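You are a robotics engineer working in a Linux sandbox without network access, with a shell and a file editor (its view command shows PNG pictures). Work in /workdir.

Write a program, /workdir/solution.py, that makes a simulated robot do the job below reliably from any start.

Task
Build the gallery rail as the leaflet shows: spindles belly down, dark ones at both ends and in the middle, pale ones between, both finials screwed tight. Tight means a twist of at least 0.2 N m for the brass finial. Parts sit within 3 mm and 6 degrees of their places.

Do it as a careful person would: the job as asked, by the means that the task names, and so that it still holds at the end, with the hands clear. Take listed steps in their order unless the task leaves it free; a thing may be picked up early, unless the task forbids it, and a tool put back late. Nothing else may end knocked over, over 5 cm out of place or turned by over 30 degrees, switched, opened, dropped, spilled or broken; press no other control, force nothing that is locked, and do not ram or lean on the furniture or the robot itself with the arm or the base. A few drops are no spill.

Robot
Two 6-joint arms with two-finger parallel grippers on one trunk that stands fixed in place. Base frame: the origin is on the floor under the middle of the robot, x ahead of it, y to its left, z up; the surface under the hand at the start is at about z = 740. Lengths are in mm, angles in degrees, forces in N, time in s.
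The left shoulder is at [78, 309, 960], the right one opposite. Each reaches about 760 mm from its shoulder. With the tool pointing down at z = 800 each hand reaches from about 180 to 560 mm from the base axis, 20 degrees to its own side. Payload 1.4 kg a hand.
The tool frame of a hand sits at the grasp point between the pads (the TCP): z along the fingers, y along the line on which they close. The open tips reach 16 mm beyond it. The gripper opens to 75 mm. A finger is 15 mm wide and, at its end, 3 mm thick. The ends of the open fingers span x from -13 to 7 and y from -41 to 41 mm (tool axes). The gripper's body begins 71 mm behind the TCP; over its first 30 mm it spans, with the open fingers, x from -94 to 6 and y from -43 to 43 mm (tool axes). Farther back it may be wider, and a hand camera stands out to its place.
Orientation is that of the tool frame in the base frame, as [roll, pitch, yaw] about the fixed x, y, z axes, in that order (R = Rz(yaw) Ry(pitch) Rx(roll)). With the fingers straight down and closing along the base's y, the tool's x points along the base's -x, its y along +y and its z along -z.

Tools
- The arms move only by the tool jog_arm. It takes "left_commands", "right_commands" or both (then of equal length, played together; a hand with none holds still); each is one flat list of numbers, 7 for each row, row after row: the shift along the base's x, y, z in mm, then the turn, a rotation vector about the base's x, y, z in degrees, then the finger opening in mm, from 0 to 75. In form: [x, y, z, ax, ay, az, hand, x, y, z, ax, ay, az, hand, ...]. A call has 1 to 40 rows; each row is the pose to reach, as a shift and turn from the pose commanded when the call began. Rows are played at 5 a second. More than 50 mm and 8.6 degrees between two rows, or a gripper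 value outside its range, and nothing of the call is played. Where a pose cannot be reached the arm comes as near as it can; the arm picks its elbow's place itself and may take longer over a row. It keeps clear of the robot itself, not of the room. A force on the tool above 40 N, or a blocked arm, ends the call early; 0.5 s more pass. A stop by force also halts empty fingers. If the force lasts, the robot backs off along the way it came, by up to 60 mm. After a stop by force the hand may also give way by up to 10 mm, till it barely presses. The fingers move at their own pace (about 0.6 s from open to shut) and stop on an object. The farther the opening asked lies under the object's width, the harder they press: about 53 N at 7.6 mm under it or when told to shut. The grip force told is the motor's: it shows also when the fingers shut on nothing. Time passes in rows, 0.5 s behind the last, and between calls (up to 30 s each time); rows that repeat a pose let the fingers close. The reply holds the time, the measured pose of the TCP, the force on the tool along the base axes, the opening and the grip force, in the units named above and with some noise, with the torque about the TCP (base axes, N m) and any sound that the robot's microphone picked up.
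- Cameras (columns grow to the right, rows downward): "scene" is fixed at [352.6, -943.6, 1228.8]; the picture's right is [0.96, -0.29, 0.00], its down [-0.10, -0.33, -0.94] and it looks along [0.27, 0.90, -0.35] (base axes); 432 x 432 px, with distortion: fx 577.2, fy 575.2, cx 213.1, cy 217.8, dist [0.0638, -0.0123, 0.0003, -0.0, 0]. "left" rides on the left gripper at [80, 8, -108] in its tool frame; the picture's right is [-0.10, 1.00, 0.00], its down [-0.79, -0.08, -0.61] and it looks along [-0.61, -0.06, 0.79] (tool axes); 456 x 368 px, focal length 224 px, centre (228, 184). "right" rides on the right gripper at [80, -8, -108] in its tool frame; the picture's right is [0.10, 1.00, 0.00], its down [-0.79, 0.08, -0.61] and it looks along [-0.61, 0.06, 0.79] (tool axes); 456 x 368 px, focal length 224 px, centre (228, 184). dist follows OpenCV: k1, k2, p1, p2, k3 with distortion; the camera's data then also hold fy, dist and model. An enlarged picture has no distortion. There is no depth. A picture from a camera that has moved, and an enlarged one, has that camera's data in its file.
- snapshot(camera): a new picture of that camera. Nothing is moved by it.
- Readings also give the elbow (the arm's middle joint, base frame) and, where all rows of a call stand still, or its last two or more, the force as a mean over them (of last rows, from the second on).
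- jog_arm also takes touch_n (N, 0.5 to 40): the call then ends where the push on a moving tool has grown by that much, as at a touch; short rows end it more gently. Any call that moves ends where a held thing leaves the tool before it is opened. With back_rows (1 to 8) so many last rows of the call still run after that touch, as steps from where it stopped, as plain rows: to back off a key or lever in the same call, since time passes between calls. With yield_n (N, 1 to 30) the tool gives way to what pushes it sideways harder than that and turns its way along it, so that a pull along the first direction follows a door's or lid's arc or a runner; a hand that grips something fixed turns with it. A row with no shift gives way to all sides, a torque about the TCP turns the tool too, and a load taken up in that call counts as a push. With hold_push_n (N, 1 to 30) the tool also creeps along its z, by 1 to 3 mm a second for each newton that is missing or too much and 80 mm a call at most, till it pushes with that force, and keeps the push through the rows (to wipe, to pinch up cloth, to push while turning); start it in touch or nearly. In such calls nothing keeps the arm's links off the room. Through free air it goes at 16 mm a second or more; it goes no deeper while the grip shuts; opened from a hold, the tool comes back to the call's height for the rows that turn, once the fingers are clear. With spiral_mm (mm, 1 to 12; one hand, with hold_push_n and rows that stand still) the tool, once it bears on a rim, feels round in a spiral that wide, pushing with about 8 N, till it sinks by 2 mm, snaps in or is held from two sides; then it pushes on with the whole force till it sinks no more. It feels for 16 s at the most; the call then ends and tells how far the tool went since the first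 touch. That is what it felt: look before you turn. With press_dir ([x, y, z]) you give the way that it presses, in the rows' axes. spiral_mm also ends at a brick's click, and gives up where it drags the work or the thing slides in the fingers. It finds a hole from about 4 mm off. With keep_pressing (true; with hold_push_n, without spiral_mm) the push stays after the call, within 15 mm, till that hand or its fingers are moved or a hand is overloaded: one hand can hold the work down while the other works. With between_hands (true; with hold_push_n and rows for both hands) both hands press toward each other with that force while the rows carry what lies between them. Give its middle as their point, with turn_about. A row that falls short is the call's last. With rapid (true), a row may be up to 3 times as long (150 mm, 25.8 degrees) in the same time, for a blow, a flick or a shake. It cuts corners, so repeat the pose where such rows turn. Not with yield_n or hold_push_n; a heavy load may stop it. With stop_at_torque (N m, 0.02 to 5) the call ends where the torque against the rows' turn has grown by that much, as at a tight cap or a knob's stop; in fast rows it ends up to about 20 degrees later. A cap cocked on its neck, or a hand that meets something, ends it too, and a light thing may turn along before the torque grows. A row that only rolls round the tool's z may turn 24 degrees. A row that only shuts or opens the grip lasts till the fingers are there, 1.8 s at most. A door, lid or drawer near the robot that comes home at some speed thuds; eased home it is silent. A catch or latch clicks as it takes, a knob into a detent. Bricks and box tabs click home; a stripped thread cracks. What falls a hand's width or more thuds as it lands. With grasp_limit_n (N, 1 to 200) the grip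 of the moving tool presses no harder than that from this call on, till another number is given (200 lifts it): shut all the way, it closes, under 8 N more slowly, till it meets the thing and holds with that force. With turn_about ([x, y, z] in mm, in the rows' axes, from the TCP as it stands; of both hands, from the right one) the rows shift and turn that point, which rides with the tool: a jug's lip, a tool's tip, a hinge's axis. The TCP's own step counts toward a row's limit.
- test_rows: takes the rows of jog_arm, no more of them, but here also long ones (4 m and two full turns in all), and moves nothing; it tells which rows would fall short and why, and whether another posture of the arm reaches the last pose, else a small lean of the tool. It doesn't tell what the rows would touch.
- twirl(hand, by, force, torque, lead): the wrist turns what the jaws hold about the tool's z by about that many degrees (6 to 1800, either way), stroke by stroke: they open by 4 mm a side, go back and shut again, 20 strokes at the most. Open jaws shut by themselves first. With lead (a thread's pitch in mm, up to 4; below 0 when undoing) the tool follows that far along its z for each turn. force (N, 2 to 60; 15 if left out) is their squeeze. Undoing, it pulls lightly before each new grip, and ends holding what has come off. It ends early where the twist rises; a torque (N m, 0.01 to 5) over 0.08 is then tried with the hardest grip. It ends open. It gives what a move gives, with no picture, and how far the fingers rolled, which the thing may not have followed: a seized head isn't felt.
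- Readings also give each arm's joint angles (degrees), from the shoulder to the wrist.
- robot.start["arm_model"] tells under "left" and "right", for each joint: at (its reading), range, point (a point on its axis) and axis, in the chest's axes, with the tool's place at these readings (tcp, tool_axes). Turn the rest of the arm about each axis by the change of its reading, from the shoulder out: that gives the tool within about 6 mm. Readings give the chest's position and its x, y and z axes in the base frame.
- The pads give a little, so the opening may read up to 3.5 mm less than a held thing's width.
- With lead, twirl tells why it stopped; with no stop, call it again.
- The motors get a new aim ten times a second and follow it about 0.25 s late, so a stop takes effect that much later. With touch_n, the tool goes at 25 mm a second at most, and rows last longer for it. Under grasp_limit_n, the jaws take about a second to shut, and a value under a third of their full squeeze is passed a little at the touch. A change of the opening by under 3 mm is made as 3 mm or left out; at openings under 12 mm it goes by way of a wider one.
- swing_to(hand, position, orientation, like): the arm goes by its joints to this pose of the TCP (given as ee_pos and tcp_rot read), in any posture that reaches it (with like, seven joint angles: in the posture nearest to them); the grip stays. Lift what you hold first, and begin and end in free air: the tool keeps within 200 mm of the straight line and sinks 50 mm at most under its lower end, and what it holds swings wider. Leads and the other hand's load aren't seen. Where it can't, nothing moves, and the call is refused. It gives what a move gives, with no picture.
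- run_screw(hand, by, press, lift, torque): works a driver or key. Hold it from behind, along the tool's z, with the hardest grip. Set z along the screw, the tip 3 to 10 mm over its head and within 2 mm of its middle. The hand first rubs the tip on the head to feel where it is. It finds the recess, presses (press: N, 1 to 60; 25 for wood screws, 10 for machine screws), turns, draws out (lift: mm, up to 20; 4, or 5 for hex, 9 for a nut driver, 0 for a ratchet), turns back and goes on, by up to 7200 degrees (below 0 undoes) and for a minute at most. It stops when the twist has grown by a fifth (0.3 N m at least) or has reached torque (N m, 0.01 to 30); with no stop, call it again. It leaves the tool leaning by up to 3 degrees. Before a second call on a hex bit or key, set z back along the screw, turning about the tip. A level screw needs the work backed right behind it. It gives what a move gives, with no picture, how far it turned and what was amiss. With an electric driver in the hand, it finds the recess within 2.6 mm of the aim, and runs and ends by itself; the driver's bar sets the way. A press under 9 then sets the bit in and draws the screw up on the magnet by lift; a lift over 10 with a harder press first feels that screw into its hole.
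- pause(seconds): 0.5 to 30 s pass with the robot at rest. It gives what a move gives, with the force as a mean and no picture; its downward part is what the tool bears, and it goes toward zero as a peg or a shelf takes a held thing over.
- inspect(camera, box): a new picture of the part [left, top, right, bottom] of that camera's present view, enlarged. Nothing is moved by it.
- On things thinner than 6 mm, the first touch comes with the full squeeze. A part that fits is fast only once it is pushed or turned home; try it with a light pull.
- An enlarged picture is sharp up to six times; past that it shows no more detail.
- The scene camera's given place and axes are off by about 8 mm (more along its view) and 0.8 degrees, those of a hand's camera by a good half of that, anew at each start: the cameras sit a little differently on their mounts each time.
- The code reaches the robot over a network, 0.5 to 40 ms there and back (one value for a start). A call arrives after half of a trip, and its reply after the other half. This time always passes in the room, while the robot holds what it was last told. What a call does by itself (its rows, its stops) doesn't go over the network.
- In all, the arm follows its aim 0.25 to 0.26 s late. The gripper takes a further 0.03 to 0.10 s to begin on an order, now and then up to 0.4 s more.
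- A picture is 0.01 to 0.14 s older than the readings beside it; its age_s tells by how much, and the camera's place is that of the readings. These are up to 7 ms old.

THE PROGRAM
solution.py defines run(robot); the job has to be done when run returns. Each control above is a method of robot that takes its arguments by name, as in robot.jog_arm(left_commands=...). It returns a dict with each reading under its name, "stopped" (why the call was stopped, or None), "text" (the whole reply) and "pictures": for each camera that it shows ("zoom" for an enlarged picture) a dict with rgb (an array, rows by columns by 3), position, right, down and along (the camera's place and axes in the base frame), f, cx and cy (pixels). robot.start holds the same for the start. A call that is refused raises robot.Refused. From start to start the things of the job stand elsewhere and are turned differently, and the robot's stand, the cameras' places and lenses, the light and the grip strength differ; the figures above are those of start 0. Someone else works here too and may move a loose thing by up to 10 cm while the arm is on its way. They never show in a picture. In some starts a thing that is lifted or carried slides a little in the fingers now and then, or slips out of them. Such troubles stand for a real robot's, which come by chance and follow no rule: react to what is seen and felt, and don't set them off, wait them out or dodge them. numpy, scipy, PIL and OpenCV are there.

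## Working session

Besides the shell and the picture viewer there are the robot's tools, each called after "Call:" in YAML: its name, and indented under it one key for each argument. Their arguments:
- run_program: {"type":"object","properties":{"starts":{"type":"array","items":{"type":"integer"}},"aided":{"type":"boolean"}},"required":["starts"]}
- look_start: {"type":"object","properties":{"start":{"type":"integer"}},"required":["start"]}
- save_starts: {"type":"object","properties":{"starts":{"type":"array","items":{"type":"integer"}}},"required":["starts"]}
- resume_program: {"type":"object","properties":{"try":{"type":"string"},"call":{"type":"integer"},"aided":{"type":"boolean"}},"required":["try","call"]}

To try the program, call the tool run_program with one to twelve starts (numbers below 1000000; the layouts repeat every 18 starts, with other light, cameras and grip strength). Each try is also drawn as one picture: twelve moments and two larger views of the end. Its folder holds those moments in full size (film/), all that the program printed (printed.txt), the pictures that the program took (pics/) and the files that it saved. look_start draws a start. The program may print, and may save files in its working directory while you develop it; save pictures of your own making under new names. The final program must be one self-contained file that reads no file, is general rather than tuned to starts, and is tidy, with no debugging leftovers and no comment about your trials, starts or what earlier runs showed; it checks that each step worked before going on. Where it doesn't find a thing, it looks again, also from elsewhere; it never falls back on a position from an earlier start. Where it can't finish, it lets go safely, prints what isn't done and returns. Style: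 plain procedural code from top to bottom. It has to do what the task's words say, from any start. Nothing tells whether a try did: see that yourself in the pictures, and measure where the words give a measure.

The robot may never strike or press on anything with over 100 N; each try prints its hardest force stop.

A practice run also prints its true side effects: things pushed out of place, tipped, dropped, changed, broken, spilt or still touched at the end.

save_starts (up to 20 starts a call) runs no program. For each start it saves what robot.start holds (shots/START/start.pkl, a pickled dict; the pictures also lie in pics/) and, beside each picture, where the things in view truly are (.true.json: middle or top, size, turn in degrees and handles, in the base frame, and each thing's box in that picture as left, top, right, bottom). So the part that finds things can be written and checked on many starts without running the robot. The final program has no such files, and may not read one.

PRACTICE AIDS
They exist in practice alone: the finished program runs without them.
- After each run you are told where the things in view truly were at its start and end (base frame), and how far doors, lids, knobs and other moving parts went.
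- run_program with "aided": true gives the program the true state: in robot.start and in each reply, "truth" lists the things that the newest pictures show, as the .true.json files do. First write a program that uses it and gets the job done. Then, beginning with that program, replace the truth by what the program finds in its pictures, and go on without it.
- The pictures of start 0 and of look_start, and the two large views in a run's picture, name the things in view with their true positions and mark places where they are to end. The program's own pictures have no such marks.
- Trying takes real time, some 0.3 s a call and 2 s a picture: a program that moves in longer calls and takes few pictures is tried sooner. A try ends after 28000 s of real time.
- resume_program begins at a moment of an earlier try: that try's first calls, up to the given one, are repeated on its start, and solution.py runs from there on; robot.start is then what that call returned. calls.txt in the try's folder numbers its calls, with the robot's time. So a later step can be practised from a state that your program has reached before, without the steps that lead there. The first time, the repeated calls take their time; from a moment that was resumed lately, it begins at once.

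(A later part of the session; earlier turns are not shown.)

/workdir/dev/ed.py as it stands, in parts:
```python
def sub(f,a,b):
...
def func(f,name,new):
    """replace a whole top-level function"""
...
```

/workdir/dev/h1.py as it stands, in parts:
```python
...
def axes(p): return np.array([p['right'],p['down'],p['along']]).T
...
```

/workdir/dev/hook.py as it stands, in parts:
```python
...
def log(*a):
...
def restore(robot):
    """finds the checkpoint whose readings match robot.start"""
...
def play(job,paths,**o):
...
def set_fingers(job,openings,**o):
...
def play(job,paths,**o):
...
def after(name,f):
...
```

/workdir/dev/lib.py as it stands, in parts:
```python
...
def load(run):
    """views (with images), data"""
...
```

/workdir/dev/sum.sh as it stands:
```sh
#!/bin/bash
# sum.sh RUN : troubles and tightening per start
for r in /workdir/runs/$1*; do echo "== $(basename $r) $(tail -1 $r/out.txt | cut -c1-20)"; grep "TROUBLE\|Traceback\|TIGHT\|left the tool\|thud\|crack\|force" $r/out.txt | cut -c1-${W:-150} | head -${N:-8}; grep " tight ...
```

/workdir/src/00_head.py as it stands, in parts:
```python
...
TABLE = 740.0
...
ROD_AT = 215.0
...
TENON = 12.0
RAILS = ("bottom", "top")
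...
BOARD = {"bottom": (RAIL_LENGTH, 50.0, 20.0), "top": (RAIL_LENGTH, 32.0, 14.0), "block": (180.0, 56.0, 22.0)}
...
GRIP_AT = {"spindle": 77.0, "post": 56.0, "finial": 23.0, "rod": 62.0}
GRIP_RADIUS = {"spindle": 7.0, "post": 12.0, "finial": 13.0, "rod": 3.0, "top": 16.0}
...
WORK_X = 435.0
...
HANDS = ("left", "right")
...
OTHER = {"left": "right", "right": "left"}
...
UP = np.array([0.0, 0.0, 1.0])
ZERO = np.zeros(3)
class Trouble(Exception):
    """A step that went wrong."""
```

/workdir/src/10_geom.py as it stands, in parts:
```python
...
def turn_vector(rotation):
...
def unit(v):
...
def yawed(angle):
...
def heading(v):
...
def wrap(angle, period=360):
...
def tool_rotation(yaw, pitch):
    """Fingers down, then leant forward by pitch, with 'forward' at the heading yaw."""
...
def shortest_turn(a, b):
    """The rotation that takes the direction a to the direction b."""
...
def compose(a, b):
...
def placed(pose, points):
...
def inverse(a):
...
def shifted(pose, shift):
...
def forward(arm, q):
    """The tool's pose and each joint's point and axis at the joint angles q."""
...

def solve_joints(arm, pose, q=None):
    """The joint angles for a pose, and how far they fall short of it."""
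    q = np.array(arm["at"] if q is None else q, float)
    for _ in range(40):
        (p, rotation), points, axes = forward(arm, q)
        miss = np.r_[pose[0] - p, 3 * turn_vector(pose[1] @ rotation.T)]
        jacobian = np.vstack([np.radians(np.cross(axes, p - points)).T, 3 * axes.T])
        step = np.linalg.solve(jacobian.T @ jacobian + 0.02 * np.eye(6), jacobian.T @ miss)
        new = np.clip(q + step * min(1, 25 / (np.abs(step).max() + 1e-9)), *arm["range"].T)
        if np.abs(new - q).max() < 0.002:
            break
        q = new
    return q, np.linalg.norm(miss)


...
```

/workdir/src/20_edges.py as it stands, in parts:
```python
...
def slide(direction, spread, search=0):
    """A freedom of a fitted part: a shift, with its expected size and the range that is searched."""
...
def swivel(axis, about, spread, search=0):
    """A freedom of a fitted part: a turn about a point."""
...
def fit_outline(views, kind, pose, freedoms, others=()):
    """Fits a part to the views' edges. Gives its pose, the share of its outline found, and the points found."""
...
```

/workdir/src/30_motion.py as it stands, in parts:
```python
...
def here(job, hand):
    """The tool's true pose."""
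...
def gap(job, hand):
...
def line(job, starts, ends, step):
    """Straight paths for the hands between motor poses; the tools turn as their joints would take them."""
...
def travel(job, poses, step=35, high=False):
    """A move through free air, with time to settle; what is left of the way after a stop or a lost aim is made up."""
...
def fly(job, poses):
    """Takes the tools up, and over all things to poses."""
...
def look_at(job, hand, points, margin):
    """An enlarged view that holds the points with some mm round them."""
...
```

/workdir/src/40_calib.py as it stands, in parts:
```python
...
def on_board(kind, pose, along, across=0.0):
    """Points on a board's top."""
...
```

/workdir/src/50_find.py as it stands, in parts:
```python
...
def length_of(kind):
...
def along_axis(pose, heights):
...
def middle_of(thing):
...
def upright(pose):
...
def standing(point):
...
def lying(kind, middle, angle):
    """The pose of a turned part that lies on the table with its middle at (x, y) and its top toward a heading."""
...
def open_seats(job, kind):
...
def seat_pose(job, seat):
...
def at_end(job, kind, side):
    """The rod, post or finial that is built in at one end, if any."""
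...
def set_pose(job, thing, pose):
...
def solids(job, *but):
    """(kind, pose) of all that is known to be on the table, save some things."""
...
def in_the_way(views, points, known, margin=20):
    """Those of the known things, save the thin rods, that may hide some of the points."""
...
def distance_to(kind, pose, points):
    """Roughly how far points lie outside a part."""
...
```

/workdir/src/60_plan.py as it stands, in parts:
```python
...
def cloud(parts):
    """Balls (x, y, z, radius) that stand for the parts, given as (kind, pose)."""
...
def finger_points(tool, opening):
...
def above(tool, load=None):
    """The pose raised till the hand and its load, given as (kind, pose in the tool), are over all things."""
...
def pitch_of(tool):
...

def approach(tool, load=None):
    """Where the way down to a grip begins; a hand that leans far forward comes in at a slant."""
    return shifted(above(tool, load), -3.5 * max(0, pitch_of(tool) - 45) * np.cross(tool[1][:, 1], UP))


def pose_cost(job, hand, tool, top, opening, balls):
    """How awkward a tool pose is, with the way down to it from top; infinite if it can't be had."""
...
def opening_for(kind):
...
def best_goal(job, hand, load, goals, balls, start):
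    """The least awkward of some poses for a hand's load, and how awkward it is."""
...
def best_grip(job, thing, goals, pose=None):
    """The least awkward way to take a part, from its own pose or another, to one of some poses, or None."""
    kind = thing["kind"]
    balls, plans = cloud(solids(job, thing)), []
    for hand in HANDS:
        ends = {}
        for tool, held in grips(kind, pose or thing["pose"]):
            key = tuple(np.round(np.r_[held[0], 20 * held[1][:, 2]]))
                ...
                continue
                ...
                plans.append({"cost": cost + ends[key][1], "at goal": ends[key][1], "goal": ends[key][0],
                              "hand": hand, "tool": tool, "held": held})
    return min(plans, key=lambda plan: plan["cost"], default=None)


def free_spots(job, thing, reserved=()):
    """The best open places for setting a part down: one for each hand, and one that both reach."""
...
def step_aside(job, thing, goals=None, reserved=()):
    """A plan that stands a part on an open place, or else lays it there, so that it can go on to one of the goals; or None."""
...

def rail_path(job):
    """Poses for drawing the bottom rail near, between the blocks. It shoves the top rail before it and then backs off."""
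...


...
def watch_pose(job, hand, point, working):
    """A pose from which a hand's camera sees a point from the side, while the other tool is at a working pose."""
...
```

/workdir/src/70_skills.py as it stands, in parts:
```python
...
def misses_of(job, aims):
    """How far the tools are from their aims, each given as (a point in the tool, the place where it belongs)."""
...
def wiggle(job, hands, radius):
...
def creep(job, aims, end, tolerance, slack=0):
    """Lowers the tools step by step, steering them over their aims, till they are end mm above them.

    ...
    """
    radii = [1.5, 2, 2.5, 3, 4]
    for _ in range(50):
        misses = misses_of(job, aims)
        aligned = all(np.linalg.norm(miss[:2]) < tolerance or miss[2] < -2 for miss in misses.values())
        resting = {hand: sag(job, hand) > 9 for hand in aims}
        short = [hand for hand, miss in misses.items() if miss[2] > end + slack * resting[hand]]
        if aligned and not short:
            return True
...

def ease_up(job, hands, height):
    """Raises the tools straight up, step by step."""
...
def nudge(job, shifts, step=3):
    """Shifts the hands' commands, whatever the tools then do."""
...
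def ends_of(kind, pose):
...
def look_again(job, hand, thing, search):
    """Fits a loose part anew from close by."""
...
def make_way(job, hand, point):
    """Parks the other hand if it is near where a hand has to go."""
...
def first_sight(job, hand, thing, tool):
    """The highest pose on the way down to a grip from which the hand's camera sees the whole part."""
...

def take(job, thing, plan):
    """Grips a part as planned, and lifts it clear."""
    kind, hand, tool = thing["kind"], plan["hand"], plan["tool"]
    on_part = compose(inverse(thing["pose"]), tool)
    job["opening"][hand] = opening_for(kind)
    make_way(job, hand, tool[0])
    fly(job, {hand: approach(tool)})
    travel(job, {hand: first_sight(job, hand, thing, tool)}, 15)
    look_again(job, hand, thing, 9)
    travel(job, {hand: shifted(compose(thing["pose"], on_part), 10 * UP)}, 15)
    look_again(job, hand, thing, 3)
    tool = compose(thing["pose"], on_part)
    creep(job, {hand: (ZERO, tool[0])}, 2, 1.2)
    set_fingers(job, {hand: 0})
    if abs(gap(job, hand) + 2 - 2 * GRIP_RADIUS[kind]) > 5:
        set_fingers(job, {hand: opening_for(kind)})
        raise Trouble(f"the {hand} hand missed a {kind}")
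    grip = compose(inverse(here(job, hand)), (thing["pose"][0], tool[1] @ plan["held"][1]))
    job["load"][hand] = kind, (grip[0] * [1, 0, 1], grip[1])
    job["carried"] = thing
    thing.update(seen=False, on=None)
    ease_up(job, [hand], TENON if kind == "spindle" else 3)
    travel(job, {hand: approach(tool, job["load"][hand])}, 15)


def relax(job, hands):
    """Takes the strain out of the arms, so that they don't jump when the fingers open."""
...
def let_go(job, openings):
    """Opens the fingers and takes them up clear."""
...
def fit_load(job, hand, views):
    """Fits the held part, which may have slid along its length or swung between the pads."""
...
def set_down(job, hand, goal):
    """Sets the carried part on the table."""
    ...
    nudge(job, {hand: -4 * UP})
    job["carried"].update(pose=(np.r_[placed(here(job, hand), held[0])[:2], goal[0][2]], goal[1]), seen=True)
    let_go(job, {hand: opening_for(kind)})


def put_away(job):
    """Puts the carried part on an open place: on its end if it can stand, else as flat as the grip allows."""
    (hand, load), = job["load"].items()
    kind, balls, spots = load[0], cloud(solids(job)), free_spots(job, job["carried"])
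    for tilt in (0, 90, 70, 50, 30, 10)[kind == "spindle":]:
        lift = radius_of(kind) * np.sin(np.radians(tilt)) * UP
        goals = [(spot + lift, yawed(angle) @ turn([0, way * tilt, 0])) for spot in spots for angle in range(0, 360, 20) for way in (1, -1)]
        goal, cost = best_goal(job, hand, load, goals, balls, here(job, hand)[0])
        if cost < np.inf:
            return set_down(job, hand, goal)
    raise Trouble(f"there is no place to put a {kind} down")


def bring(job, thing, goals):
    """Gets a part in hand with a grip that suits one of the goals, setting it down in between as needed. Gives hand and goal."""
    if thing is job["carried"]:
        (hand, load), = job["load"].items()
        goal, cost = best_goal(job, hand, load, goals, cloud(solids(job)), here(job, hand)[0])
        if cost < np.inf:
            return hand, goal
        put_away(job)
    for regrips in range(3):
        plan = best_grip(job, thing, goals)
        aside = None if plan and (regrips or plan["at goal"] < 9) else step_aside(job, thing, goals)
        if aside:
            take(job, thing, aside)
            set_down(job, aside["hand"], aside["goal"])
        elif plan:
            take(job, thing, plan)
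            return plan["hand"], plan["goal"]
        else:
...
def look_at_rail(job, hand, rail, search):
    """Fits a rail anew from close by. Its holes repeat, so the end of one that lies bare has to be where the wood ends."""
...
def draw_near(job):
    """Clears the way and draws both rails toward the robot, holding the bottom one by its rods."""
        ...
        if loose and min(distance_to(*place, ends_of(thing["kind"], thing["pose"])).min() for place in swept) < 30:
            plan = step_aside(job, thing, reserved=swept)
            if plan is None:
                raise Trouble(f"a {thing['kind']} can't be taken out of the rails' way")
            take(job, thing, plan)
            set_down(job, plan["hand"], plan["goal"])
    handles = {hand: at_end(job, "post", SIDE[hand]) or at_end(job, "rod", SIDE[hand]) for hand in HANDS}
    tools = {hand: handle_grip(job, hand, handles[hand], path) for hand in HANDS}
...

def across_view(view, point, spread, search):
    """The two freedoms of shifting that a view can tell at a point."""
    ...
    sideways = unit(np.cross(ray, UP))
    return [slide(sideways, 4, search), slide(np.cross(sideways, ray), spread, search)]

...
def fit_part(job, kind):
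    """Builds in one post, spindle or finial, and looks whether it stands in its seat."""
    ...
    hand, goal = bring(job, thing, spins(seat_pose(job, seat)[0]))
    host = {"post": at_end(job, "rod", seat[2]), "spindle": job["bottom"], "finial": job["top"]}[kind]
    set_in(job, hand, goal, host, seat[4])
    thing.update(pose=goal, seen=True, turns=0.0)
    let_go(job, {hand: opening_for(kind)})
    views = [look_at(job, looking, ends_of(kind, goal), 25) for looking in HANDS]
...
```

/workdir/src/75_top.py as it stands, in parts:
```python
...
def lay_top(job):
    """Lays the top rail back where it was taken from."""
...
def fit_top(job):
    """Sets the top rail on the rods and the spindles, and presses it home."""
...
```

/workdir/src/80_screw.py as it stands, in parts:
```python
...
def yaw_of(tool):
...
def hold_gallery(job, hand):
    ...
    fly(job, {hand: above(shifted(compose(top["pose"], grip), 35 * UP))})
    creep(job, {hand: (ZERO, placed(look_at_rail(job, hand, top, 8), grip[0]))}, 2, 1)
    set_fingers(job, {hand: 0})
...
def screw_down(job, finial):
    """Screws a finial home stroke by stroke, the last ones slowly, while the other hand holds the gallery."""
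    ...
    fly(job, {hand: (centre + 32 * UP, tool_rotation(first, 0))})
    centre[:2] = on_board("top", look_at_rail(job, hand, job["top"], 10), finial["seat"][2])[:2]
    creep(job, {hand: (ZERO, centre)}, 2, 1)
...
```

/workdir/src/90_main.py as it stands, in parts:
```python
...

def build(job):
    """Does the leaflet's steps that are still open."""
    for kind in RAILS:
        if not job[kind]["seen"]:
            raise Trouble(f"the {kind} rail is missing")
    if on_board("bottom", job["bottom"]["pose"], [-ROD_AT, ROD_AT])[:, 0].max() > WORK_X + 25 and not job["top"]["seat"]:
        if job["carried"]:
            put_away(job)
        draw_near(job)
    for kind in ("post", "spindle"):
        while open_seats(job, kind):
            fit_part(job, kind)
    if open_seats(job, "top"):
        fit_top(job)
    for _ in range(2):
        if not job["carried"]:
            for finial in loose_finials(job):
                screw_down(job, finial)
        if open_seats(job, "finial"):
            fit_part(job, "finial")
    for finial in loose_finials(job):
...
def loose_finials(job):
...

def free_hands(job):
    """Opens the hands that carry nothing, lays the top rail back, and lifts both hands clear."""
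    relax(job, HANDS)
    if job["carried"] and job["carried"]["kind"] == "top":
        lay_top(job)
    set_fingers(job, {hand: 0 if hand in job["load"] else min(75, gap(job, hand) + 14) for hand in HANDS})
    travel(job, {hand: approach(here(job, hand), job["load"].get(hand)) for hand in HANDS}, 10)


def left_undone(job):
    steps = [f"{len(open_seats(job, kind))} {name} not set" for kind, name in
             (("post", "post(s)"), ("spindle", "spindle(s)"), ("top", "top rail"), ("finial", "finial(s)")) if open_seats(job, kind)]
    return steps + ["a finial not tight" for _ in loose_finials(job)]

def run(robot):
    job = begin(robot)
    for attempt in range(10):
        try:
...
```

```bash
cd /workdir && cat dev/ed.py && cp -r src src_bak_036 && cat > /tmp/e1.py <<'EOF'
exec(open('dev/ed.py').read())
func('src/10_geom.py','solve_joints','''def solve_joints(arm, pose, near=None):
    """The joint angles for a pose, sought near some angles first, and how far they fall short of it."""
    q = np.array(arm["at"] if near is None else near, float)
    for _ in range(40):
        (p, rotation), points, axes = forward(arm, q)
        miss = np.r_[pose[0] - p, 3 * turn_vector(pose[1] @ rotation.T)]
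        jacobian = np.vstack([np.radians(np.cross(axes, p - points)).T, 3 * axes.T])
        step = np.linalg.solve(jacobian.T @ jacobian + 0.02 * np.eye(6), jacobian.T @ miss)
        new = np.clip(q + step * min(1, 25 / (np.abs(step).max() + 1e-9)), *arm["range"].T)
        if np.abs(new - q).max() < 0.002:
            break
        q = new
    found = q, np.linalg.norm(miss)
    if near is None or found[1] < 5:
        return found
    # The wrist may have to roll the long way round.
    return min(found, solve_joints(arm, pose), key=lambda option: option[1])
''')
func('src/60_plan.py','approach','''def approach(tool, load=None):
    """Where the way down to a grip begins; a hand that leans far forward comes in at a slant."""
    top = above(tool, load)
    back = 3.5 * max(0, pitch_of(tool) - 45) * min(1, (top[0][2] - tool[0][2]) / 100)
    return shifted(top, -back * np.cross(tool[1][:, 1], UP))
''')
func('src/60_plan.py','grips','''def gripping(point, rotation):
    """The tool's pose at a point, raised till the fingers clear the table."""
    return shifted((point, rotation), max(0, TABLE + 3 - finger_points((point, rotation), 0)[:, 2].min()) * UP)


def grips(kind, pose):
    """The tool poses that grip a turned part squarely, each with the part's pose in the tool."""
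    axis = pose[1][:, 2]
    if upright(pose):
        rotations = [tool_rotation(yaw, pitch) for yaw in range(-120, 121, 15) for pitch in (0, 15, 25, 35, 43, 50, 57, 63, 67)]
    else:
        rotations = [tool_rotation(heading(way * axis), pitch) for way in (1, -1) for pitch in range(-45, 56, 5)]
    for rotation in rotations:
        tool, across = gripping(along_axis(pose, GRIP_AT[kind]), rotation), unit(np.cross(rotation[:, 1], axis))
        yield tool, compose(inverse(tool), (pose[0], np.c_[across, np.cross(axis, across), axis]))
''')
sub('src/60_plan.py','''                              "hand": hand, "tool": tool, "held": held})
    return min(plans, key=lambda plan: plan["cost"], default=None)
''','''                              "hand": hand, "tool": tool, "held": held, "opening": opening_for(kind)})
    return min(plans, key=lambda plan: plan["cost"], default=None)
''')
sub('src/60_plan.py','''def rail_path(job):''','''def askew_grip(job, thing):
    """A plan that fetches a lying part to an open place with the jaws at an angle to it, or None."""
    kind, pose = thing["kind"], thing["pose"]
    balls, options, opening = cloud(solids(job, thing)), [], opening_for(kind) + 16
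    for hand, askew, pitch in itertools.product(HANDS, range(-180, 180, 15), range(0, 56, 5)):
        slant = abs(wrap(askew, 180))
        if slant <= 45 or length_of(kind) < opening:
            tool = gripping(middle_of(thing), tool_rotation(heading(pose[1][:, 2]) + askew, pitch))
            options.append((pose_cost(job, hand, tool, approach(tool), opening, balls) + min(slant, 95 - slant) / 3, hand, tool))
    cost, hand, tool = min(options, key=lambda option: option[0])
    held = compose(inverse(tool), pose)
    rests = [lying(kind, spot, angle) for spot in free_spots(job, thing) for angle in range(0, 360, 15)]
    goal, more = best_goal(job, hand, (kind, held), [(rest[0], yawed(heading(rest[1][:, 2]) - heading(pose[1][:, 2])) @ pose[1]) for rest in rests],
                           balls, tool[0])
    return {"cost": cost + more, "goal": goal, "hand": hand, "tool": tool, "held": held, "opening": opening} if cost + more < np.inf else None


def rail_path(job):''')
EOF
python3 /tmp/e1.py && cat > dev/r4.py <<'EOF'
exec(open('dev/lib.py').read())
job=pickle.load(open('runs/036_start37/ck_740.pkl','rb'))
fin=[t for t in job['things'] if t['kind']=='finial']
job['things']=[t for t in job['things'] if t is not fin[1] and t['kind']!='block']; thing=fin[0]
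balls=cloud(solids(job,thing))
def ok(x,y,h):
    pose=thing['pose']=lying('finial',(x,y),h)
    if min(distance_to(k,p,ends_of('finial',pose)).min() for k,p in solids(job,thing))<15: return '#'
    best=min(pose_cost(job,'left',tool,approach(tool,('finial',held)),40,balls) for tool,held in grips('finial',pose))
    if best<np.inf: return '.'
    p=askew_grip(job,thing)
    return 'X' if not p else str(int(round(abs(wrap(yaw_of(p['tool'])-h,180))/15)))
for x in (500,550,600,650,700,730):
    print(x,'  '.join(''.join(ok(x,y,h) for h in range(-90,90,30)) for y in (50,150,300,400,520)),flush=True)
EOF
time OMP_NUM_THREADS=1 OPENBLAS_NUM_THREADS=1 timeout 570 python3 dev/r4.py
```

```text
def sub(f,a,b):
    f='/workdir/src/'+f if not f.startswith(('/','dev/')) else f
    s=open(f).read(); assert s.count(a)==1,(f,a[:60],s.count(a)); open(f,'w').write(s.replace(a,b))
def func(f,name,new):
    """replace a whole top-level function"""
    import re
    f='/workdir/src/'+f; s=open(f).read()
    m=re.search(r'^def %s\(.*?(?=^\n\n|\Z)'%name,s,re.S|re.M); assert m,name
    open(f,'w').write(s[:m.start()]+new.strip('\n')+'\n'+s[m.end():])
250 ............  ............  ............  ............  ............
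350 ............  ............  ............  ............  ............
500 XXXXXXXXXXX.  XXXXXXXXX.a.  ............  ............  ............
550 ...XXXXXXXXX  ...aXXXXXX.X  .......a....  .X..........  .XX.........
600 Xa...aXXXXXX  X......a..XX  XX.........a  XXa.........  XXXX........
650 XXXX..XXXXXX  XXX.....XXXX  XXa.......aX  XXXX......XX  XXXXXX...aXX
700 XXXXXXXXXXXX  XXXXXXXXXXXX  XXXXXa.aXXXX  XXXXXXXXXXXX  XXXXXXXXXXXX
750 XXXXXXXXXXXX  XXXXXXXXXXXX  XXXXXXXXXXXX  XXXXXXXXXXXX  XXXXXXXXXXXXTraceback (most recent call last):
  File "/tmp/e1.py", line 2, in <module>
    func('src/10_geom.py','solve_joints','''def solve_joints(arm, pose, near=None):
    ~~~~^^^^^^^^^^^^^^^^^^^^^^^^^^^^^^^^^^^^^^^^^^^^^^^^^^^^^^^^^^^^^^^^^^^^^^^^^^^
        """The joint angles for a pose, sought near some angles first, and how far they fall short of it."""
        ^^^^^^^^^^^^^^^^^^^^^^^^^^^^^^^^^^^^^^^^^^^^^^^^^^^^^^^^^^^^^^^^^^^^^^^^^^^^^^^^^^^^^^^^^^^^^^^^^^^^
    ...<14 lines>...
        return min(found, solve_joints(arm, pose), key=lambda option: option[1])
        ^^^^^^^^^^^^^^^^^^^^^^^^^^^^^^^^^^^^^^^^^^^^^^^^^^^^^^^^^^^^^^^^^^^^^^^^
    ''')
    ^^^^
  File "<string>", line 7, in func
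FileNotFoundError: [Errno 2] No such file or directory: '/workdir/src/src/10_geom.py'

real	1m12.901s
user	1m12.810s
sys	0m0.032s
```

```bash
cd /workdir && sed -i "s#'src/#'#" /tmp/e1.py && python3 - <<'EOF'
s=open('/tmp/e1.py').read()
a=s.index("    rests = [lying(kind, spot, angle)"); b=s.index('    return {"cost": cost + more')
s=s[:a]+'''    rests = [(np.r_[spot[:2], pose[0][2]], yawed(angle) @ pose[1]) for spot in free_spots(job, thing) for angle in range(0, 360, 15)]
    goal, more = best_goal(job, hand, (kind, held), rests, balls, tool[0])
'''+s[b:]
open('/tmp/e1.py','w').write(s)
EOF
python3 /tmp/e1.py && cat > dev/r4.py <<'EOF'
exec(open('dev/lib.py').read())
job=pickle.load(open('runs/036_start37/ck_740.pkl','rb'))
fin=[t for t in job['things'] if t['kind']=='finial']
job['things']=[t for t in job['things'] if t is not fin[1] and t['kind']!='block']; thing=fin[0]
balls=cloud(solids(job,thing))
def ok(x,y,h):
    pose=thing['pose']=lying('finial',(x,y),h)
    if min(distance_to(k,p,ends_of('finial',pose)).min() for k,p in solids(job,thing))<15: return '#'
    best=min(pose_cost(job,'left',tool,approach(tool,('finial',held)),40,balls) for tool,held in grips('finial',pose))
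    if best<np.inf: return '.'
    p=askew_grip(job,thing)
    return 'X' if not p else str(int(round(abs(wrap(yaw_of(p['tool'])-h,180))/15)))
for x in (500,550,600,650,700,730):
    print(x,'  '.join(''.join(ok(x,y,h) for h in range(-90,90,30)) for y in (50,150,300,400,520)),flush=True)
EOF
time OMP_NUM_THREADS=1 OPENBLAS_NUM_THREADS=1 timeout 570 python3 dev/r4.py
```

```text
500 XXXXXX  36520.  ......  ......  ......
550 ..6660  ..266.  ......  ......  .6....
600 2..266  2....5  6.....  6.....  66....
650 52.146  61..16  6.....  66...6  665..1
700 XXXXXX  XXXXXX  651.15  652014  XXXXXX
730 XXXXXX  XXXXXX  XXXXXX  XXXXXX  XXXXXX
real	2m45.690s
user	2m44.481s
sys	0m1.128s
```

```bash
cd /workdir && cat > /tmp/e2.py <<'EOF'
exec(open('dev/ed.py').read())
F='70_skills.py'
sub(F,'''    radii = [1.5, 2, 2.5, 3, 4]
    for _ in range(50):
        misses = misses_of(job, aims)
''','''    radii = [1.5, 2, 2.5, 3, 4]
    for _ in range(60):
        misses = misses_of(job, aims)
        if any(np.linalg.norm(miss[:2]) > 30 for miss in misses.values()):
            raise Trouble("a hand didn't get where it was sent")
''')
func(F,'take','''def take(job, thing, plan):
    """Grips a part as planned, and lifts it clear."""
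    kind, hand, tool = thing["kind"], plan["hand"], plan["tool"]
    on_part = compose(inverse(thing["pose"]), tool)
    job["opening"][hand] = plan["opening"]
    make_way(job, hand, tool[0])
    fly(job, {hand: approach(tool)})
    travel(job, {hand: first_sight(job, hand, thing, tool)}, 15)
    look_again(job, hand, thing, 9)
    travel(job, {hand: shifted(compose(thing["pose"], on_part), 10 * UP)}, 15)
    look_again(job, hand, thing, 3)
    tool = compose(thing["pose"], on_part)
    creep(job, {hand: (ZERO, tool[0])}, 2, 1.2)
    set_fingers(job, {hand: 0})
    if not 2 * GRIP_RADIUS[kind] - 7 < gap(job, hand) < plan["opening"] - 11:
        set_fingers(job, {hand: plan["opening"]})
        raise Trouble(f"the {hand} hand missed a {kind}")
    # The jaws have centred the part between them.
    offset = compose(inverse(here(job, hand)), tool)
    job["load"][hand] = kind, compose((offset[0] * [1, 0, 1], offset[1]), plan["held"])
    job["carried"] = thing
    thing.update(seen=False, on=None)
    ease_up(job, [hand], TENON if kind == "spindle" else 3)
    travel(job, {hand: approach(tool, job["load"][hand])}, 15)
''')
sub(F,'''    job["carried"].update(pose=(np.r_[placed(here(job, hand), held[0])[:2], goal[0][2]], goal[1]), seen=True)
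    let_go(job, {hand: opening_for(kind)})
''','''    job["carried"].update(pose=(np.r_[placed(here(job, hand), held[0])[:2], goal[0][2]], goal[1]), seen=True)
    let_go(job, {hand: gap(job, hand) + 16})


def set_aside(job, thing, plan, reserved=()):
    """Moves a part to an open place as planned; with no plan, it tries a grip that is askew."""
    askew = None if plan or upright(thing["pose"]) else askew_grip(job, thing, reserved)
    if not plan and not askew:
        thing["seen"] = False
        raise Trouble(f"a {thing['kind']} can't be gripped where it is")
    plan = plan or askew
    take(job, thing, plan)
    set_down(job, plan["hand"], plan["goal"])
    if askew:
        thing["seen"] = False
        raise Trouble(f"a {thing['kind']} may have turned in the jaws")
''')
func(F,'bring','''def bring(job, thing, goals):
    """Gets a part in hand with a grip that suits one of the goals, setting it down in between as needed. Gives hand and goal."""
    if thing is job["carried"]:
        (hand, load), = job["load"].items()
        goal, cost = best_goal(job, hand, load, goals, cloud(solids(job)), here(job, hand)[0])
        if cost < np.inf:
            return hand, goal
        put_away(job)
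    for regrips in range(3):
        plan = best_grip(job, thing, goals)
        aside = None if plan and (regrips or plan["at goal"] < 9) else step_aside(job, thing, goals)
        if plan and not aside:
            take(job, thing, plan)
            return plan["hand"], plan["goal"]
        set_aside(job, thing, aside)
    raise Trouble(f"no grip on a {thing['kind']} suits its seat")
''')
sub(F,'''            plan = step_aside(job, thing, reserved=swept)
            if plan is None:
                raise Trouble(f"a {thing['kind']} can't be taken out of the rails' way")
            take(job, thing, plan)
            set_down(job, plan["hand"], plan["goal"])
''','''            set_aside(job, thing, step_aside(job, thing, reserved=swept), swept)
''')
sub('60_plan.py','def askew_grip(job, thing):','def askew_grip(job, thing, reserved):')
sub('60_plan.py','''    rests = [(np.r_[spot[:2], pose[0][2]], yawed(angle) @ pose[1]) for spot in free_spots(job, thing) for angle in range(0, 360, 15)]
''','''    rests = [(np.r_[spot[:2], pose[0][2]], yawed(angle) @ pose[1])
             for spot in free_spots(job, thing, reserved) for angle in range(0, 360, 15)]
''')
func(F,'sight','''def shift_gallery(job, point, shift):
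    """Notes that one point of the gallery has shifted, taking it that the far end has kept still."""
    middle, axes = job["bottom"]["pose"]
    along, across = (point - middle) @ axes[:, 0], shift @ axes[:, 1]
    swing = across * along / (along ** 2 + ROD_AT ** 2)
    set_pose(job, job["bottom"], (middle + shift - swing * along * axes[:, 1], yawed(np.degrees(swing)) @ axes))


def sight(job, hand, seat):
    """Looks with both hands at the held part and at the rail or rod that takes it. Gives the point where it enters."""
    kind, held = job["load"][hand]
    host = {"post": at_end(job, "rod", seat[2]), "spindle": job["bottom"], "finial": job["top"]}[kind]
    part, pose = (kind, compose(here(job, hand), held)), host["pose"]
    mouth = expected = seat_pose(job, seat)[0] + seat[4] * UP
    points = np.vstack([ends_of(*part), mouth - 10 * UP])
    views = [look_at(job, hand, points, 30), look_at(job, OTHER[hand], points, 20)]
    for view in views:
        others = in_the_way([view], mouth[None], solids(job, host), 130) + [part]
        turning, fits = [swivel(UP, mouth, 0.2)] * (host["kind"] in BOARD), []
        for search in (7, 16):
            fits.append(fit_outline([view], host["kind"], pose, across_view(view, mouth, search) + turning, others))
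            if fits[-1][1] > 0.7:
                break
        fitted, share, found = max(fits, key=lambda fit: fit[2])
        if share < 0.35 or found < 15:
            raise Trouble(f"the place for a {kind} can't be made out")
        shift = compose(fitted, compose(inverse(pose), standing(mouth)))[0] - mouth
        if view is views[0]:
            pose, mouth = fitted, mouth + shift
        else:
            view.update(camera=shifted(view["camera"], -shift), tool=shifted(view["tool"], -shift),
                        beside=[(views[0]["tool"], views[0]["gap"])])
            del view["free"]
    fit_load(job, hand, views)
    if np.linalg.norm((mouth - expected)[:2]) > 2.5:
        shift_gallery(job, expected, (mouth - expected) * [1, 1, 0])
    if kind == "finial":
        # The rod has some play in the top rail's hole.
        rod = standing(mouth - length_of("rod") * UP)
        others = [("top", pose), ("post", rod), (kind, compose(views[0]["tool"], job["load"][hand][1]))]
        rod, share, found = fit_outline(views, "rod", rod, [slide(way, 1, 1.5) for way in np.eye(3)[:2]], others)
        if share > 0.4 and found > 10:
            return along_axis(rod, length_of("rod"))
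    return mouth
''')
sub(F,'def across_view(view, point, spread, search):','def across_view(view, point, search):')
sub(F,'slide(np.cross(sideways, ray), spread, search)]','slide(np.cross(sideways, ray), 0.5, search)]')
func(F,'set_in','''def straighten(job, hand):
    """Turns the held part upright about its foot, if it leans."""
    tool = here(job, hand)
    foot, axes = compose(tool, job["load"][hand][1])
    if np.linalg.norm(axes[:2, 2]) > np.radians(1.5):
        rotation, (p, commanded) = shortest_turn(axes[:, 2], UP), job["command"][hand]
        end = p + (rotation - np.eye(3)) @ (tool[0] - foot), rotation @ commanded
        play(job, line(job, job["command"], {hand: end}, 3))


def set_in(job, hand, goal, seat):
    """Brings the held part over its socket or rod, steers it in and presses it home, looking before each step."""
    kind, depth = seat[0], seat[4]
    hover = compose(shifted(goal, (depth + 20) * UP), inverse(job["load"][hand][1]))
    fly(job, {hand: above(hover, job["load"][hand]), OTHER[hand]: watch_pose(job, OTHER[hand], goal[0] + depth * UP, hover)})
    travel(job, {hand: hover}, 15)
    for step in range(16):
        mouth = sight(job, hand, seat)
        foot = job["load"][hand][1][0]
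        height = placed(here(job, hand), foot)[2] - mouth[2]
        # The wrist gives about as much as a finial sinks, so only a look tells that it is on its thread.
        if kind == "finial" and height < -depth / 2:
            break
        if height > 1.8:
            straighten(job, hand)
        if height > 10:
            creep(job, {hand: (foot, mouth)}, 5, 1)
        elif height > 1.8:
            aim = mouth + 0.8 * (step > 3) * yawed(70 * step)[:, 0]
            home = (creep(job, {hand: (foot, aim)}, -min(5, depth / 2), 0.6)
                    and creep(job, {hand: (foot, mouth - depth * UP)}, 1.5, 5, min(4, depth / 3)))
            if kind != "finial":
                if home:
                    break
                ease_up(job, [hand], mouth[2] + 4 - placed(here(job, hand), foot)[2])
        else:
            ease_up(job, [hand], 4 - height)
    else:
        raise Trouble(f"a {kind} doesn't go in")
    nudge(job, {hand: -(5 + max(0, placed(here(job, hand), foot)[2] - goal[0][2] - 2)) * UP})
    wiggle(job, [hand], 1.5)
''')
sub(F,'''    host = {"post": at_end(job, "rod", seat[2]), "spindle": job["bottom"], "finial": job["top"]}[kind]
    set_in(job, hand, goal, host, seat[4])
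    thing.update(pose=goal, seen=True, turns=0.0)
''','''    set_in(job, hand, goal, seat)
    goal = seat_pose(job, seat)
    thing.update(pose=goal, seen=True, turns=0.0)
''')
func('90_main.py','build','''def build(job):
    """Does the leaflet's steps that are still open."""
    for kind in RAILS:
        if not job[kind]["seen"]:
            raise Trouble(f"the {kind} rail is missing")
    if on_board("bottom", job["bottom"]["pose"], [-ROD_AT, ROD_AT])[:, 0].max() > WORK_X + 25 and not job["top"]["seat"]:
        if job["carried"]:
            put_away(job)
        draw_near(job)
    for kind in ("post", "spindle"):
        while open_seats(job, kind):
            fit_part(job, kind)
    if open_seats(job, "top"):
        fit_top(job)
    while open_seats(job, "finial") or loose_finials(job):
        if loose_finials(job) and not job["carried"]:
            screw_down(job, loose_finials(job)[0])
        else:
            fit_part(job, "finial")
''')
EOF
python3 /tmp/e2.py && grep -n "shortest_turn" src/*.py
```

```text
src/10_geom.py:32:def shortest_turn(a, b):
src/70_skills.py:349:        rotation, (p, commanded) = shortest_turn(axes[:, 2], UP), job["command"][hand]
```

```bash
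cd /workdir && cat > /tmp/e3.py <<'EOF'
exec(open('dev/ed.py').read())
F='70_skills.py'
sub(F,'''    for step in range(16):
        mouth = sight(job, hand, seat)''','''    for step in itertools.count():
        mouth = sight(job, hand, seat)''')
sub(F,'''            break
        if height > 1.8:
            straighten(job, hand)
''','''            break
        if step > (13 if height > 1.8 else 16):
            raise Trouble(f"a {kind} doesn't go in")
        if height > 1.8:
            straighten(job, hand)
''')
sub(F,'''            ease_up(job, [hand], 4 - height)
    else:
        raise Trouble(f"a {kind} doesn't go in")
''','''            ease_up(job, [hand], 4 - height)
''')
func('90_main.py','free_hands','''def free_hands(job):
    """Opens the hands that carry nothing, lays the top rail back, and lifts both hands clear."""
    relax(job, HANDS)
    if job["carried"] and job["carried"]["kind"] == "top":
        lay_top(job)
    for hand, (kind, held) in list(job["load"].items()):
        # A finial that has caught its thread would take the gallery along.
        ways = [placed(here(job, hand), held[0]) - seat_pose(job, seat)[0] for seat in open_seats(job, "finial")]
        if kind == "finial" and any(way[2] < 2.5 and np.linalg.norm(way) < 20 for way in ways):
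            job.update(load={}, carried=None)
    set_fingers(job, {hand: 0 if hand in job["load"] else min(75, gap(job, hand) + 14) for hand in HANDS})
    travel(job, {hand: approach(here(job, hand), job["load"].get(hand)) for hand in HANDS}, 10)
''')
sub('80_screw.py','look_at_rail(job, hand, top, 8)','look_at_rail(job, hand, top, 14)')
sub('80_screw.py','look_at_rail(job, hand, job["top"], 10)','look_at_rail(job, hand, job["top"], 14)')
sub('90_main.py','for attempt in range(10):','for attempt in range(12):')
EOF
python3 /tmp/e3.py && cat >> dev/hook.py <<'EOF'
def _sighted(r,job,hand,seat):
    part=compose(here(job,hand),job['load'][hand][1]); log('    sight foot',(part[0]-r).round(1),'tilt',np.degrees(part[1][:2,2]).round(1),'mouth',r.round(1))
after('sight',_sighted)
EOF
dev/build.sh dev/full.py && python3 -c "import solution" && ls dev/*.py | tr '\n' ' '; cat dev/build.sh; cat dev/resume.py 2>/dev/null
```

```text
dev/c1.py dev/c2.py dev/c3.py dev/c4.py dev/c5.py dev/c6.py dev/c7.py dev/e1.py dev/e2.py dev/e3.py dev/e4.py dev/e5.py dev/ed.py dev/exp_head.py dev/f1.py dev/fits.py dev/full.py dev/g1.py dev/h1.py dev/h2.py dev/h3.py dev/h4.py dev/hook.py dev/j1.py dev/j1a.py dev/j2.py dev/j3.py dev/kin.py dev/lay.py dev/lib.py dev/m1.py dev/m2.py dev/m3.py dev/m4.py dev/m5.py dev/m6.py dev/mont.py dev/p1.py dev/p2.py dev/p3.py dev/p4.py dev/p5.py dev/p6.py dev/prof.py dev/q1.py dev/q2.py dev/q3.py dev/q4.py dev/q5.py dev/q6.py dev/q7.py dev/q8.py dev/q9.py dev/r1.py dev/r2.py dev/r3.py dev/r4.py dev/r5.py dev/refit.py dev/s1.py dev/s2.py dev/s3.py dev/s4.py dev/t1.py dev/t2.py dev/tab.py dev/x1.py dev/x2.py #!/bin/bash
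cd /workdir
if [ -n "$1" ]; then cat src/*.py dev/hook.py "$@" > solution.py; else cat src/*.py > solution.py; fi
python3 -c "compile(open('solution.py').read(),'s','exec')"
```

```bash
cd /workdir && cat > dev/resume.py <<'EOF'
def begin(robot): return restore(robot)
_lr=look_round; _first=[1]
def look_round(job,lean):
    if _first: _first.pop(); return
    return _lr(job,lean)
EOF
cat dev/full.py >> dev/resume.py; dev/build.sh dev/resume.py; grep CHECKPOINT runs/036_start41/out.txt | head -14 | tail -3;  grep CHECKPOINT runs/036_start52/out.txt | sed -n 13,17p
```

```text
[  770 c756 v148] CHECKPOINT spindle 756
[  815 c806 v154] CHECKPOINT top 806
[ 1029 c1003 v194] CHECKPOINT round 1003
[  718 c765 v150] CHECKPOINT top 765
[  764 c815 v158] CHECKPOINT finial 815
[ 1043 c966 v160] CHECKPOINT tight 966
[ 1156 c1074 v196] CHECKPOINT round 1074
[ 1223 c1121 v224] CHECKPOINT round 1121
```

Call:
resume_program:
  try: "036_start41"
  call: 806

```text
start 41: the program ran to its end; ended at 1514 s after 429 calls; force stops 0; side effects: none; picture: runs/037_start41/film.png
truly, at the start (base frame, mm): bottom rail middle [636.0, 22.0, 798.0], turned -93.0 degrees; top rail middle [445.0, 35.0, 747.0], turned -83.0 degrees; end post middle [523.0, 159.0, 775.0], turned 108.0 degrees; end post middle [524.0, -44.0, 775.0], turned -75.0 degrees; dark spindle middle [448.0, 346.0, 797.0], turned -98.0 degrees; pale spindle middle [492.0, 341.0, 797.0], turned -98.0 degrees; pale spindle middle [549.0, -269.0, 797.0], turned -89.0 degrees; dark spindle middle [505.0, -270.0, 797.0], turned -89.0 degrees; dark spindle middle [536.0, 335.0, 797.0], turned -98.0 degrees; pale spindle middle [461.0, -272.0, 797.0], turned -89.0 degrees; pale spindle middle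 [579.0, 329.0, 797.0], turned -98.0 degrees; dark spindle middle [593.0, -268.0, 797.0], turned -89.0 degrees; brass finial middle [442.0, 410.0, 753.0], turned 179.0 degrees; brass finial middle [400.0, -296.0, 757.0], turned -62.0 degrees; spindle block middle [514.0, 338.0, 751.0], turned -98.0 degrees; spindle block middle [527.0, -270.0, 751.0], turned -89.0 degrees
truly, at the end (base frame, mm): bottom rail middle [427.0, 46.0, 798.0], turned -92.0 degrees; top rail middle [427.0, 45.0, 837.0], turned -92.0 degrees; end post middle [435.0, 261.0, 795.0], turned 113.0 degrees; end post middle [420.0, -170.0, 795.0], turned -100.0 degrees; dark spindle middle [433.0, 213.0, 795.0], turned -130.0 degrees; pale spindle middle [431.0, 165.0, 795.0], turned -131.0 degrees; dark spindle middle [421.0, -122.0, 795.0], turned -59.0 degrees; dark spindle middle [428.0, 70.0, 795.0], turned -131.0 degrees; pale spindle middle [423.0, -74.0, 795.0], turned -57.0 degrees; pale spindle middle [430.0, 117.0, 795.0], turned -129.0 degrees; brass finial middle [434.0, 261.0, 861.0], turned -13.0 degrees; brass finial middle [419.0, -169.0, 861.0], turned 155.0 degrees; spindle block middle [511.0, 338.0, 751.0], turned -98.0 degrees; spindle block middle [525.0, -270.0, 751.0], turned -89.0 degrees
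The gallery rail is built, and both finials are tight.
```

```bash
cd /workdir && grep -E "sight foot|creep -2.5|creep 1.5|take|TROUBLE|<|fit sight" runs/037_start41/out.txt | cut -c1-420; dev/sum.sh 037
```

```text
[  815 c806 v0] > take ('left', 'finial', 'brass', '[434.7 410.3 759.5] yaw -2 pitch 15', '->', '[430.1 272.1 873. ] yaw 105 pitch -75', np.float64(18.7))
[  848 c826 v4]     fit sight top v2 share 0.85 n 123 moved [-1.35 -1.81  0.64] turn [ 0.    0.   -0.15]
[  848 c826 v4]     fit sight top v3 share 0.79 n 67 moved [ 0.49 -0.27  0.58] turn [ 0.   0.  -0.1]
[  848 c826 v4]     fit sight rod v2 share 0.74 n 39 moved [-0.58  0.85  0.  ] turn [0. 0. 0.]
[  848 c826 v4]     sight foot [-1.5  4.7 20.3] tilt [ 1.6 -2.9] mouth [430.  264.4 855.6]
[  856 c837 v6]     fit sight top v4 share 0.83 n 116 moved [-0.93 -1.03  0.39] turn [ 0.    0.   -0.11]
[  856 c837 v6]     fit sight top v5 share 0.74 n 58 moved [ 0.59 -0.58  0.39] turn [ 0.    0.   -0.11]
[  856 c837 v6]     fit sight rod v4 share 0.87 n 26 moved [-0.62  0.75  0.  ] turn [0. 0. 0.]
[  856 c837 v6]     sight foot [-0.3 -1.3  3.5] tilt [0.5 1. ] mouth [430.4 265.  855.4]
[  875 c863 v6]     creep -2.5 True 27 -0.3,-1.3,3.5 0.8,-0.8,4.5 -0.1,-0.8,3.0 0.2,0.1,2.9 0.3,0.1,2.2 0.6,0.3,1.1 0.7,0.4,1.4 -0.6,-0.2,0.2 -0.6,-0.2,0.2 -0.5,-0.2,-0.1 -0.3,-0.1,-0.3 -0.1,-0.0,-0.6 0.0,0.1,-0.6 0.0,0.1,-0.6 0.4,-0.0,-0.9 0.3,-0.0,-0.8 1.9,0.7,-1.2 2.4,0.7,-1.0 2.0,0.0,-0.6 1.2,0.7,-1.3 1.3,0.8,-0.9 -0.2,-0.0,-1.1 -0.2,-0.1,-1.3 -0.0,-0.1,-1.7 -0.2,-0.1,-2.1 0.1,0.1,-2.1 -0.3,-0.1,-6.5 lag 5.7
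[  875 c863 v6]     creep 1.5 True 1 -0.3,-0.1,-1.5 lag 5.7
[  875 c865 v8]     fit sight top v6 share 0.76 n 106 moved [-2.68 -1.46  0.15] turn [ 0.    0.   -0.03]
[  875 c865 v8]     fit sight top v7 share 0.67 n 53 moved [ 0.79 -0.37  0.78] turn [ 0.    0.   -0.06]
[  875 c865 v8]     fit sight top v7 share 0.67 n 53 moved [ 0.79 -0.37  0.78] turn [ 0.    0.   -0.06]
[  875 c865 v8]     fit sight rod v6 share 0.17 n 1 moved [-0.22  0.26  0.  ] turn [0. 0. 0.]
[  875 c865 v8]     sight foot [ 0.3  1.6 -6.2] tilt [0.1 1.2] mouth [429.2 263.9 855.1]
[  884 c872 v10]     resting <genexpr> finial brass fit 0.64
[  884 c872 v10]     resting <genexpr> finial brass fit 0.79
[ 1126 c993 v12]    < jog_arm stopped in row 11 (left hand): the torque grew by the amount asked; the commanded pose is now the measured one stopped in row 11 (left hand): the torque grew by the amount asked; the commanded pose is now the measured one
[ 1158 c1018 v12] > take ('right', 'finial', 'brass', '[ 398.5 -296.   763. ] yaw 0 pitch 15', '->', '[ 430.7 -166.1  873. ] yaw 15 pitch 15', np.float64(0.7))
[ 1182 c1037 v16]     fit sight top v14 share 0.82 n 126 moved [-2.87  3.76 -1.26] turn [ 0.    0.   -0.23]
[ 1182 c1037 v16]     fit sight top v15 share 0.84 n 92 moved [-0.33 -1.15  1.47] turn [ 0.    0.   -0.12]
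[ 1182 c1037 v16]     fit sight rod v14 share 0.70 n 46 moved [-0.52  0.62  0.  ] turn [0. 0. 0.]
[ 1182 c1037 v16]     sight foot [ 2.2 -7.2 21.7] tilt [-0.4  0.7] mouth [ 427.3 -161.8  853.7]
[ 1187 c1045 v18]     fit sight top v16 share 0.87 n 129 moved [-0.77  0.11 -0.68] turn [ 0.    0.   -0.04]
[ 1187 c1045 v18]     fit sight top v17 share 0.87 n 104 moved [-0.46 -0.83  1.22] turn [0.   0.   0.01]
[ 1187 c1045 v18]     fit sight rod v16 share 0.77 n 27 moved [-0.45  0.46  0.  ] turn [0. 0. 0.]
[ 1187 c1045 v18]     sight foot [-0.2  0.2  5.1] tilt [-0.1  1.6] mouth [ 426.6 -161.8  854.3]
[ 1195 c1056 v18]     creep -2.5 True 11 -1.0,0.5,3.0 -0.5,0.0,2.7 0.5,-0.3,2.5 0.2,-0.5,1.4 -0.3,-0.6,-0.3 -0.2,-0.6,-0.3 -0.2,-0.6,-0.2 0.1,-0.5,-0.4 0.5,0.2,-0.7 0.5,-0.1,-0.7 -0.0,-0.2,-2.9 lag 2.7
[ 1196 c1058 v18]     creep 1.5 True 3 -0.0,-0.2,2.1 0.2,-0.2,2.0 -0.5,-0.4,0.3 lag 3.3
[ 1196 c1060 v20]     fit sight top v18 share 0.94 n 119 moved [-0.92 -0.18 -1.01] turn [ 0.    0.   -0.17]
[ 1196 c1060 v20]     fit sight top v19 share 0.87 n 100 moved [-1.04 -1.05  1.31] turn [0.   0.   0.04]
[ 1196 c1060 v20]     fit sight rod v18 share 0.20 n 1 moved [0.43 0.15 0.  ] turn [0. 0. 0.]
[ 1196 c1060 v20]     sight foot [-0.8  0.  -4.8] tilt [0.6 1.9] mouth [ 426.9 -162.6  854. ]
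[ 1204 c1067 v22]     resting <genexpr> finial brass fit 0.18
[ 1204 c1067 v22]     resting <genexpr> finial brass fit 0.61
[ 1467 c1200 v24]    < jog_arm stopped in row 13 (right hand): the torque grew by the amount asked; the commanded pose is now the measured one stopped in row 13 (right hand): the torque grew by the amount asked; the commanded pose is now the measured one
== 037_start41 [ 1509 c1233 v24]   
[ 1158 c1018 v12] TIGHT turns 6.34
[ 1506 c1231 v24] TIGHT turns 6.45
   tighten n=16: 0.24 0.26 0.30 0.33 0.30 0.34
   tighten n=23: 0.34 0.28 0.27 0.32 0.37 0.29
```

Call:
resume_program:
  try: "036_start52"
  call: 1074

```text
start 52: the program ran to its end; ended at 2341 s after 1100 calls; force stops 0; side effects: none; picture: runs/038_start52/film.png
truly, at the start (base frame, mm): bottom rail middle [570.0, -35.0, 798.0], turned 96.0 degrees; top rail middle [402.0, -31.0, 747.0], turned -92.0 degrees; end post middle [668.0, 71.0, 775.0], turned 106.0 degrees; end post middle [710.0, -394.0, 775.0], turned 21.0 degrees; dark spindle middle [443.0, 258.0, 797.0], turned -82.0 degrees; pale spindle middle [487.0, 264.0, 797.0], turned -82.0 degrees; pale spindle middle [488.0, -367.0, 797.0], turned -80.0 degrees; dark spindle middle [445.0, -375.0, 797.0], turned -80.0 degrees; dark spindle middle [530.0, 270.0, 797.0], turned -82.0 degrees; pale spindle middle [401.0, -383.0, 797.0], turned -80.0 degrees; pale spindle middle [574.0, 276.0, 797.0], turned -82.0 degrees; dark spindle middle [531.0, -359.0, 797.0], turned -80.0 degrees; brass finial middle [458.0, 371.0, 757.0], turned -69.0 degrees; brass finial middle [395.0, -464.0, 753.0], turned -75.0 degrees; spindle block middle [508.0, 267.0, 751.0], turned -82.0 degrees; spindle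 block middle [466.0, -371.0, 751.0], turned -80.0 degrees
truly, at the end (base frame, mm): bottom rail middle [429.0, -48.0, 798.0], turned 90.0 degrees; top rail middle [429.0, -49.0, 837.0], turned -90.0 degrees; end post middle [428.0, 167.0, 795.0], turned 106.0 degrees; end post middle [431.0, -263.0, 795.0], turned 51.0 degrees; dark spindle middle [428.0, 119.0, 795.0], turned -99.0 degrees; pale spindle middle [429.0, 72.0, 795.0], turned -101.0 degrees; pale spindle middle [430.0, -120.0, 795.0], turned -33.0 degrees; dark spindle middle [430.0, -215.0, 795.0], turned -49.0 degrees; dark spindle middle [429.0, -24.0, 795.0], turned -112.0 degrees; pale spindle middle [430.0, -168.0, 795.0], turned -50.0 degrees; pale spindle middle [428.0, 24.0, 795.0], turned -125.0 degrees; dark spindle middle [429.0, -72.0, 795.0], turned -34.0 degrees; brass finial middle [428.0, 167.0, 861.0], turned 151.0 degrees; brass finial middle [257.0, -511.0, 753.0], turned 67.0 degrees; spindle block middle [465.0, -371.0, 751.0], turned -80.0 degrees; spindle block middle [506.0, 267.0, 751.0], turned -82.0 degrees
Looking again: a finial may have turned in the jaws.
Looking again: the right hand missed a finial.
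Looking again: the right hand missed a finial.
Looking again: a finial isn't where it was.
Looking again: a finial isn't where it was.
Looking again: the right hand missed a finial.
Looking again: a finial isn't where it was.
Looking again: a finial isn't where it was.
Looking again: the right hand missed a finial.
Looking again: the right hand missed a finial.
Looking again: the right hand missed a finial.
Looking again: the right hand missed a finial.
Not done: 1 finial(s) not set.
```

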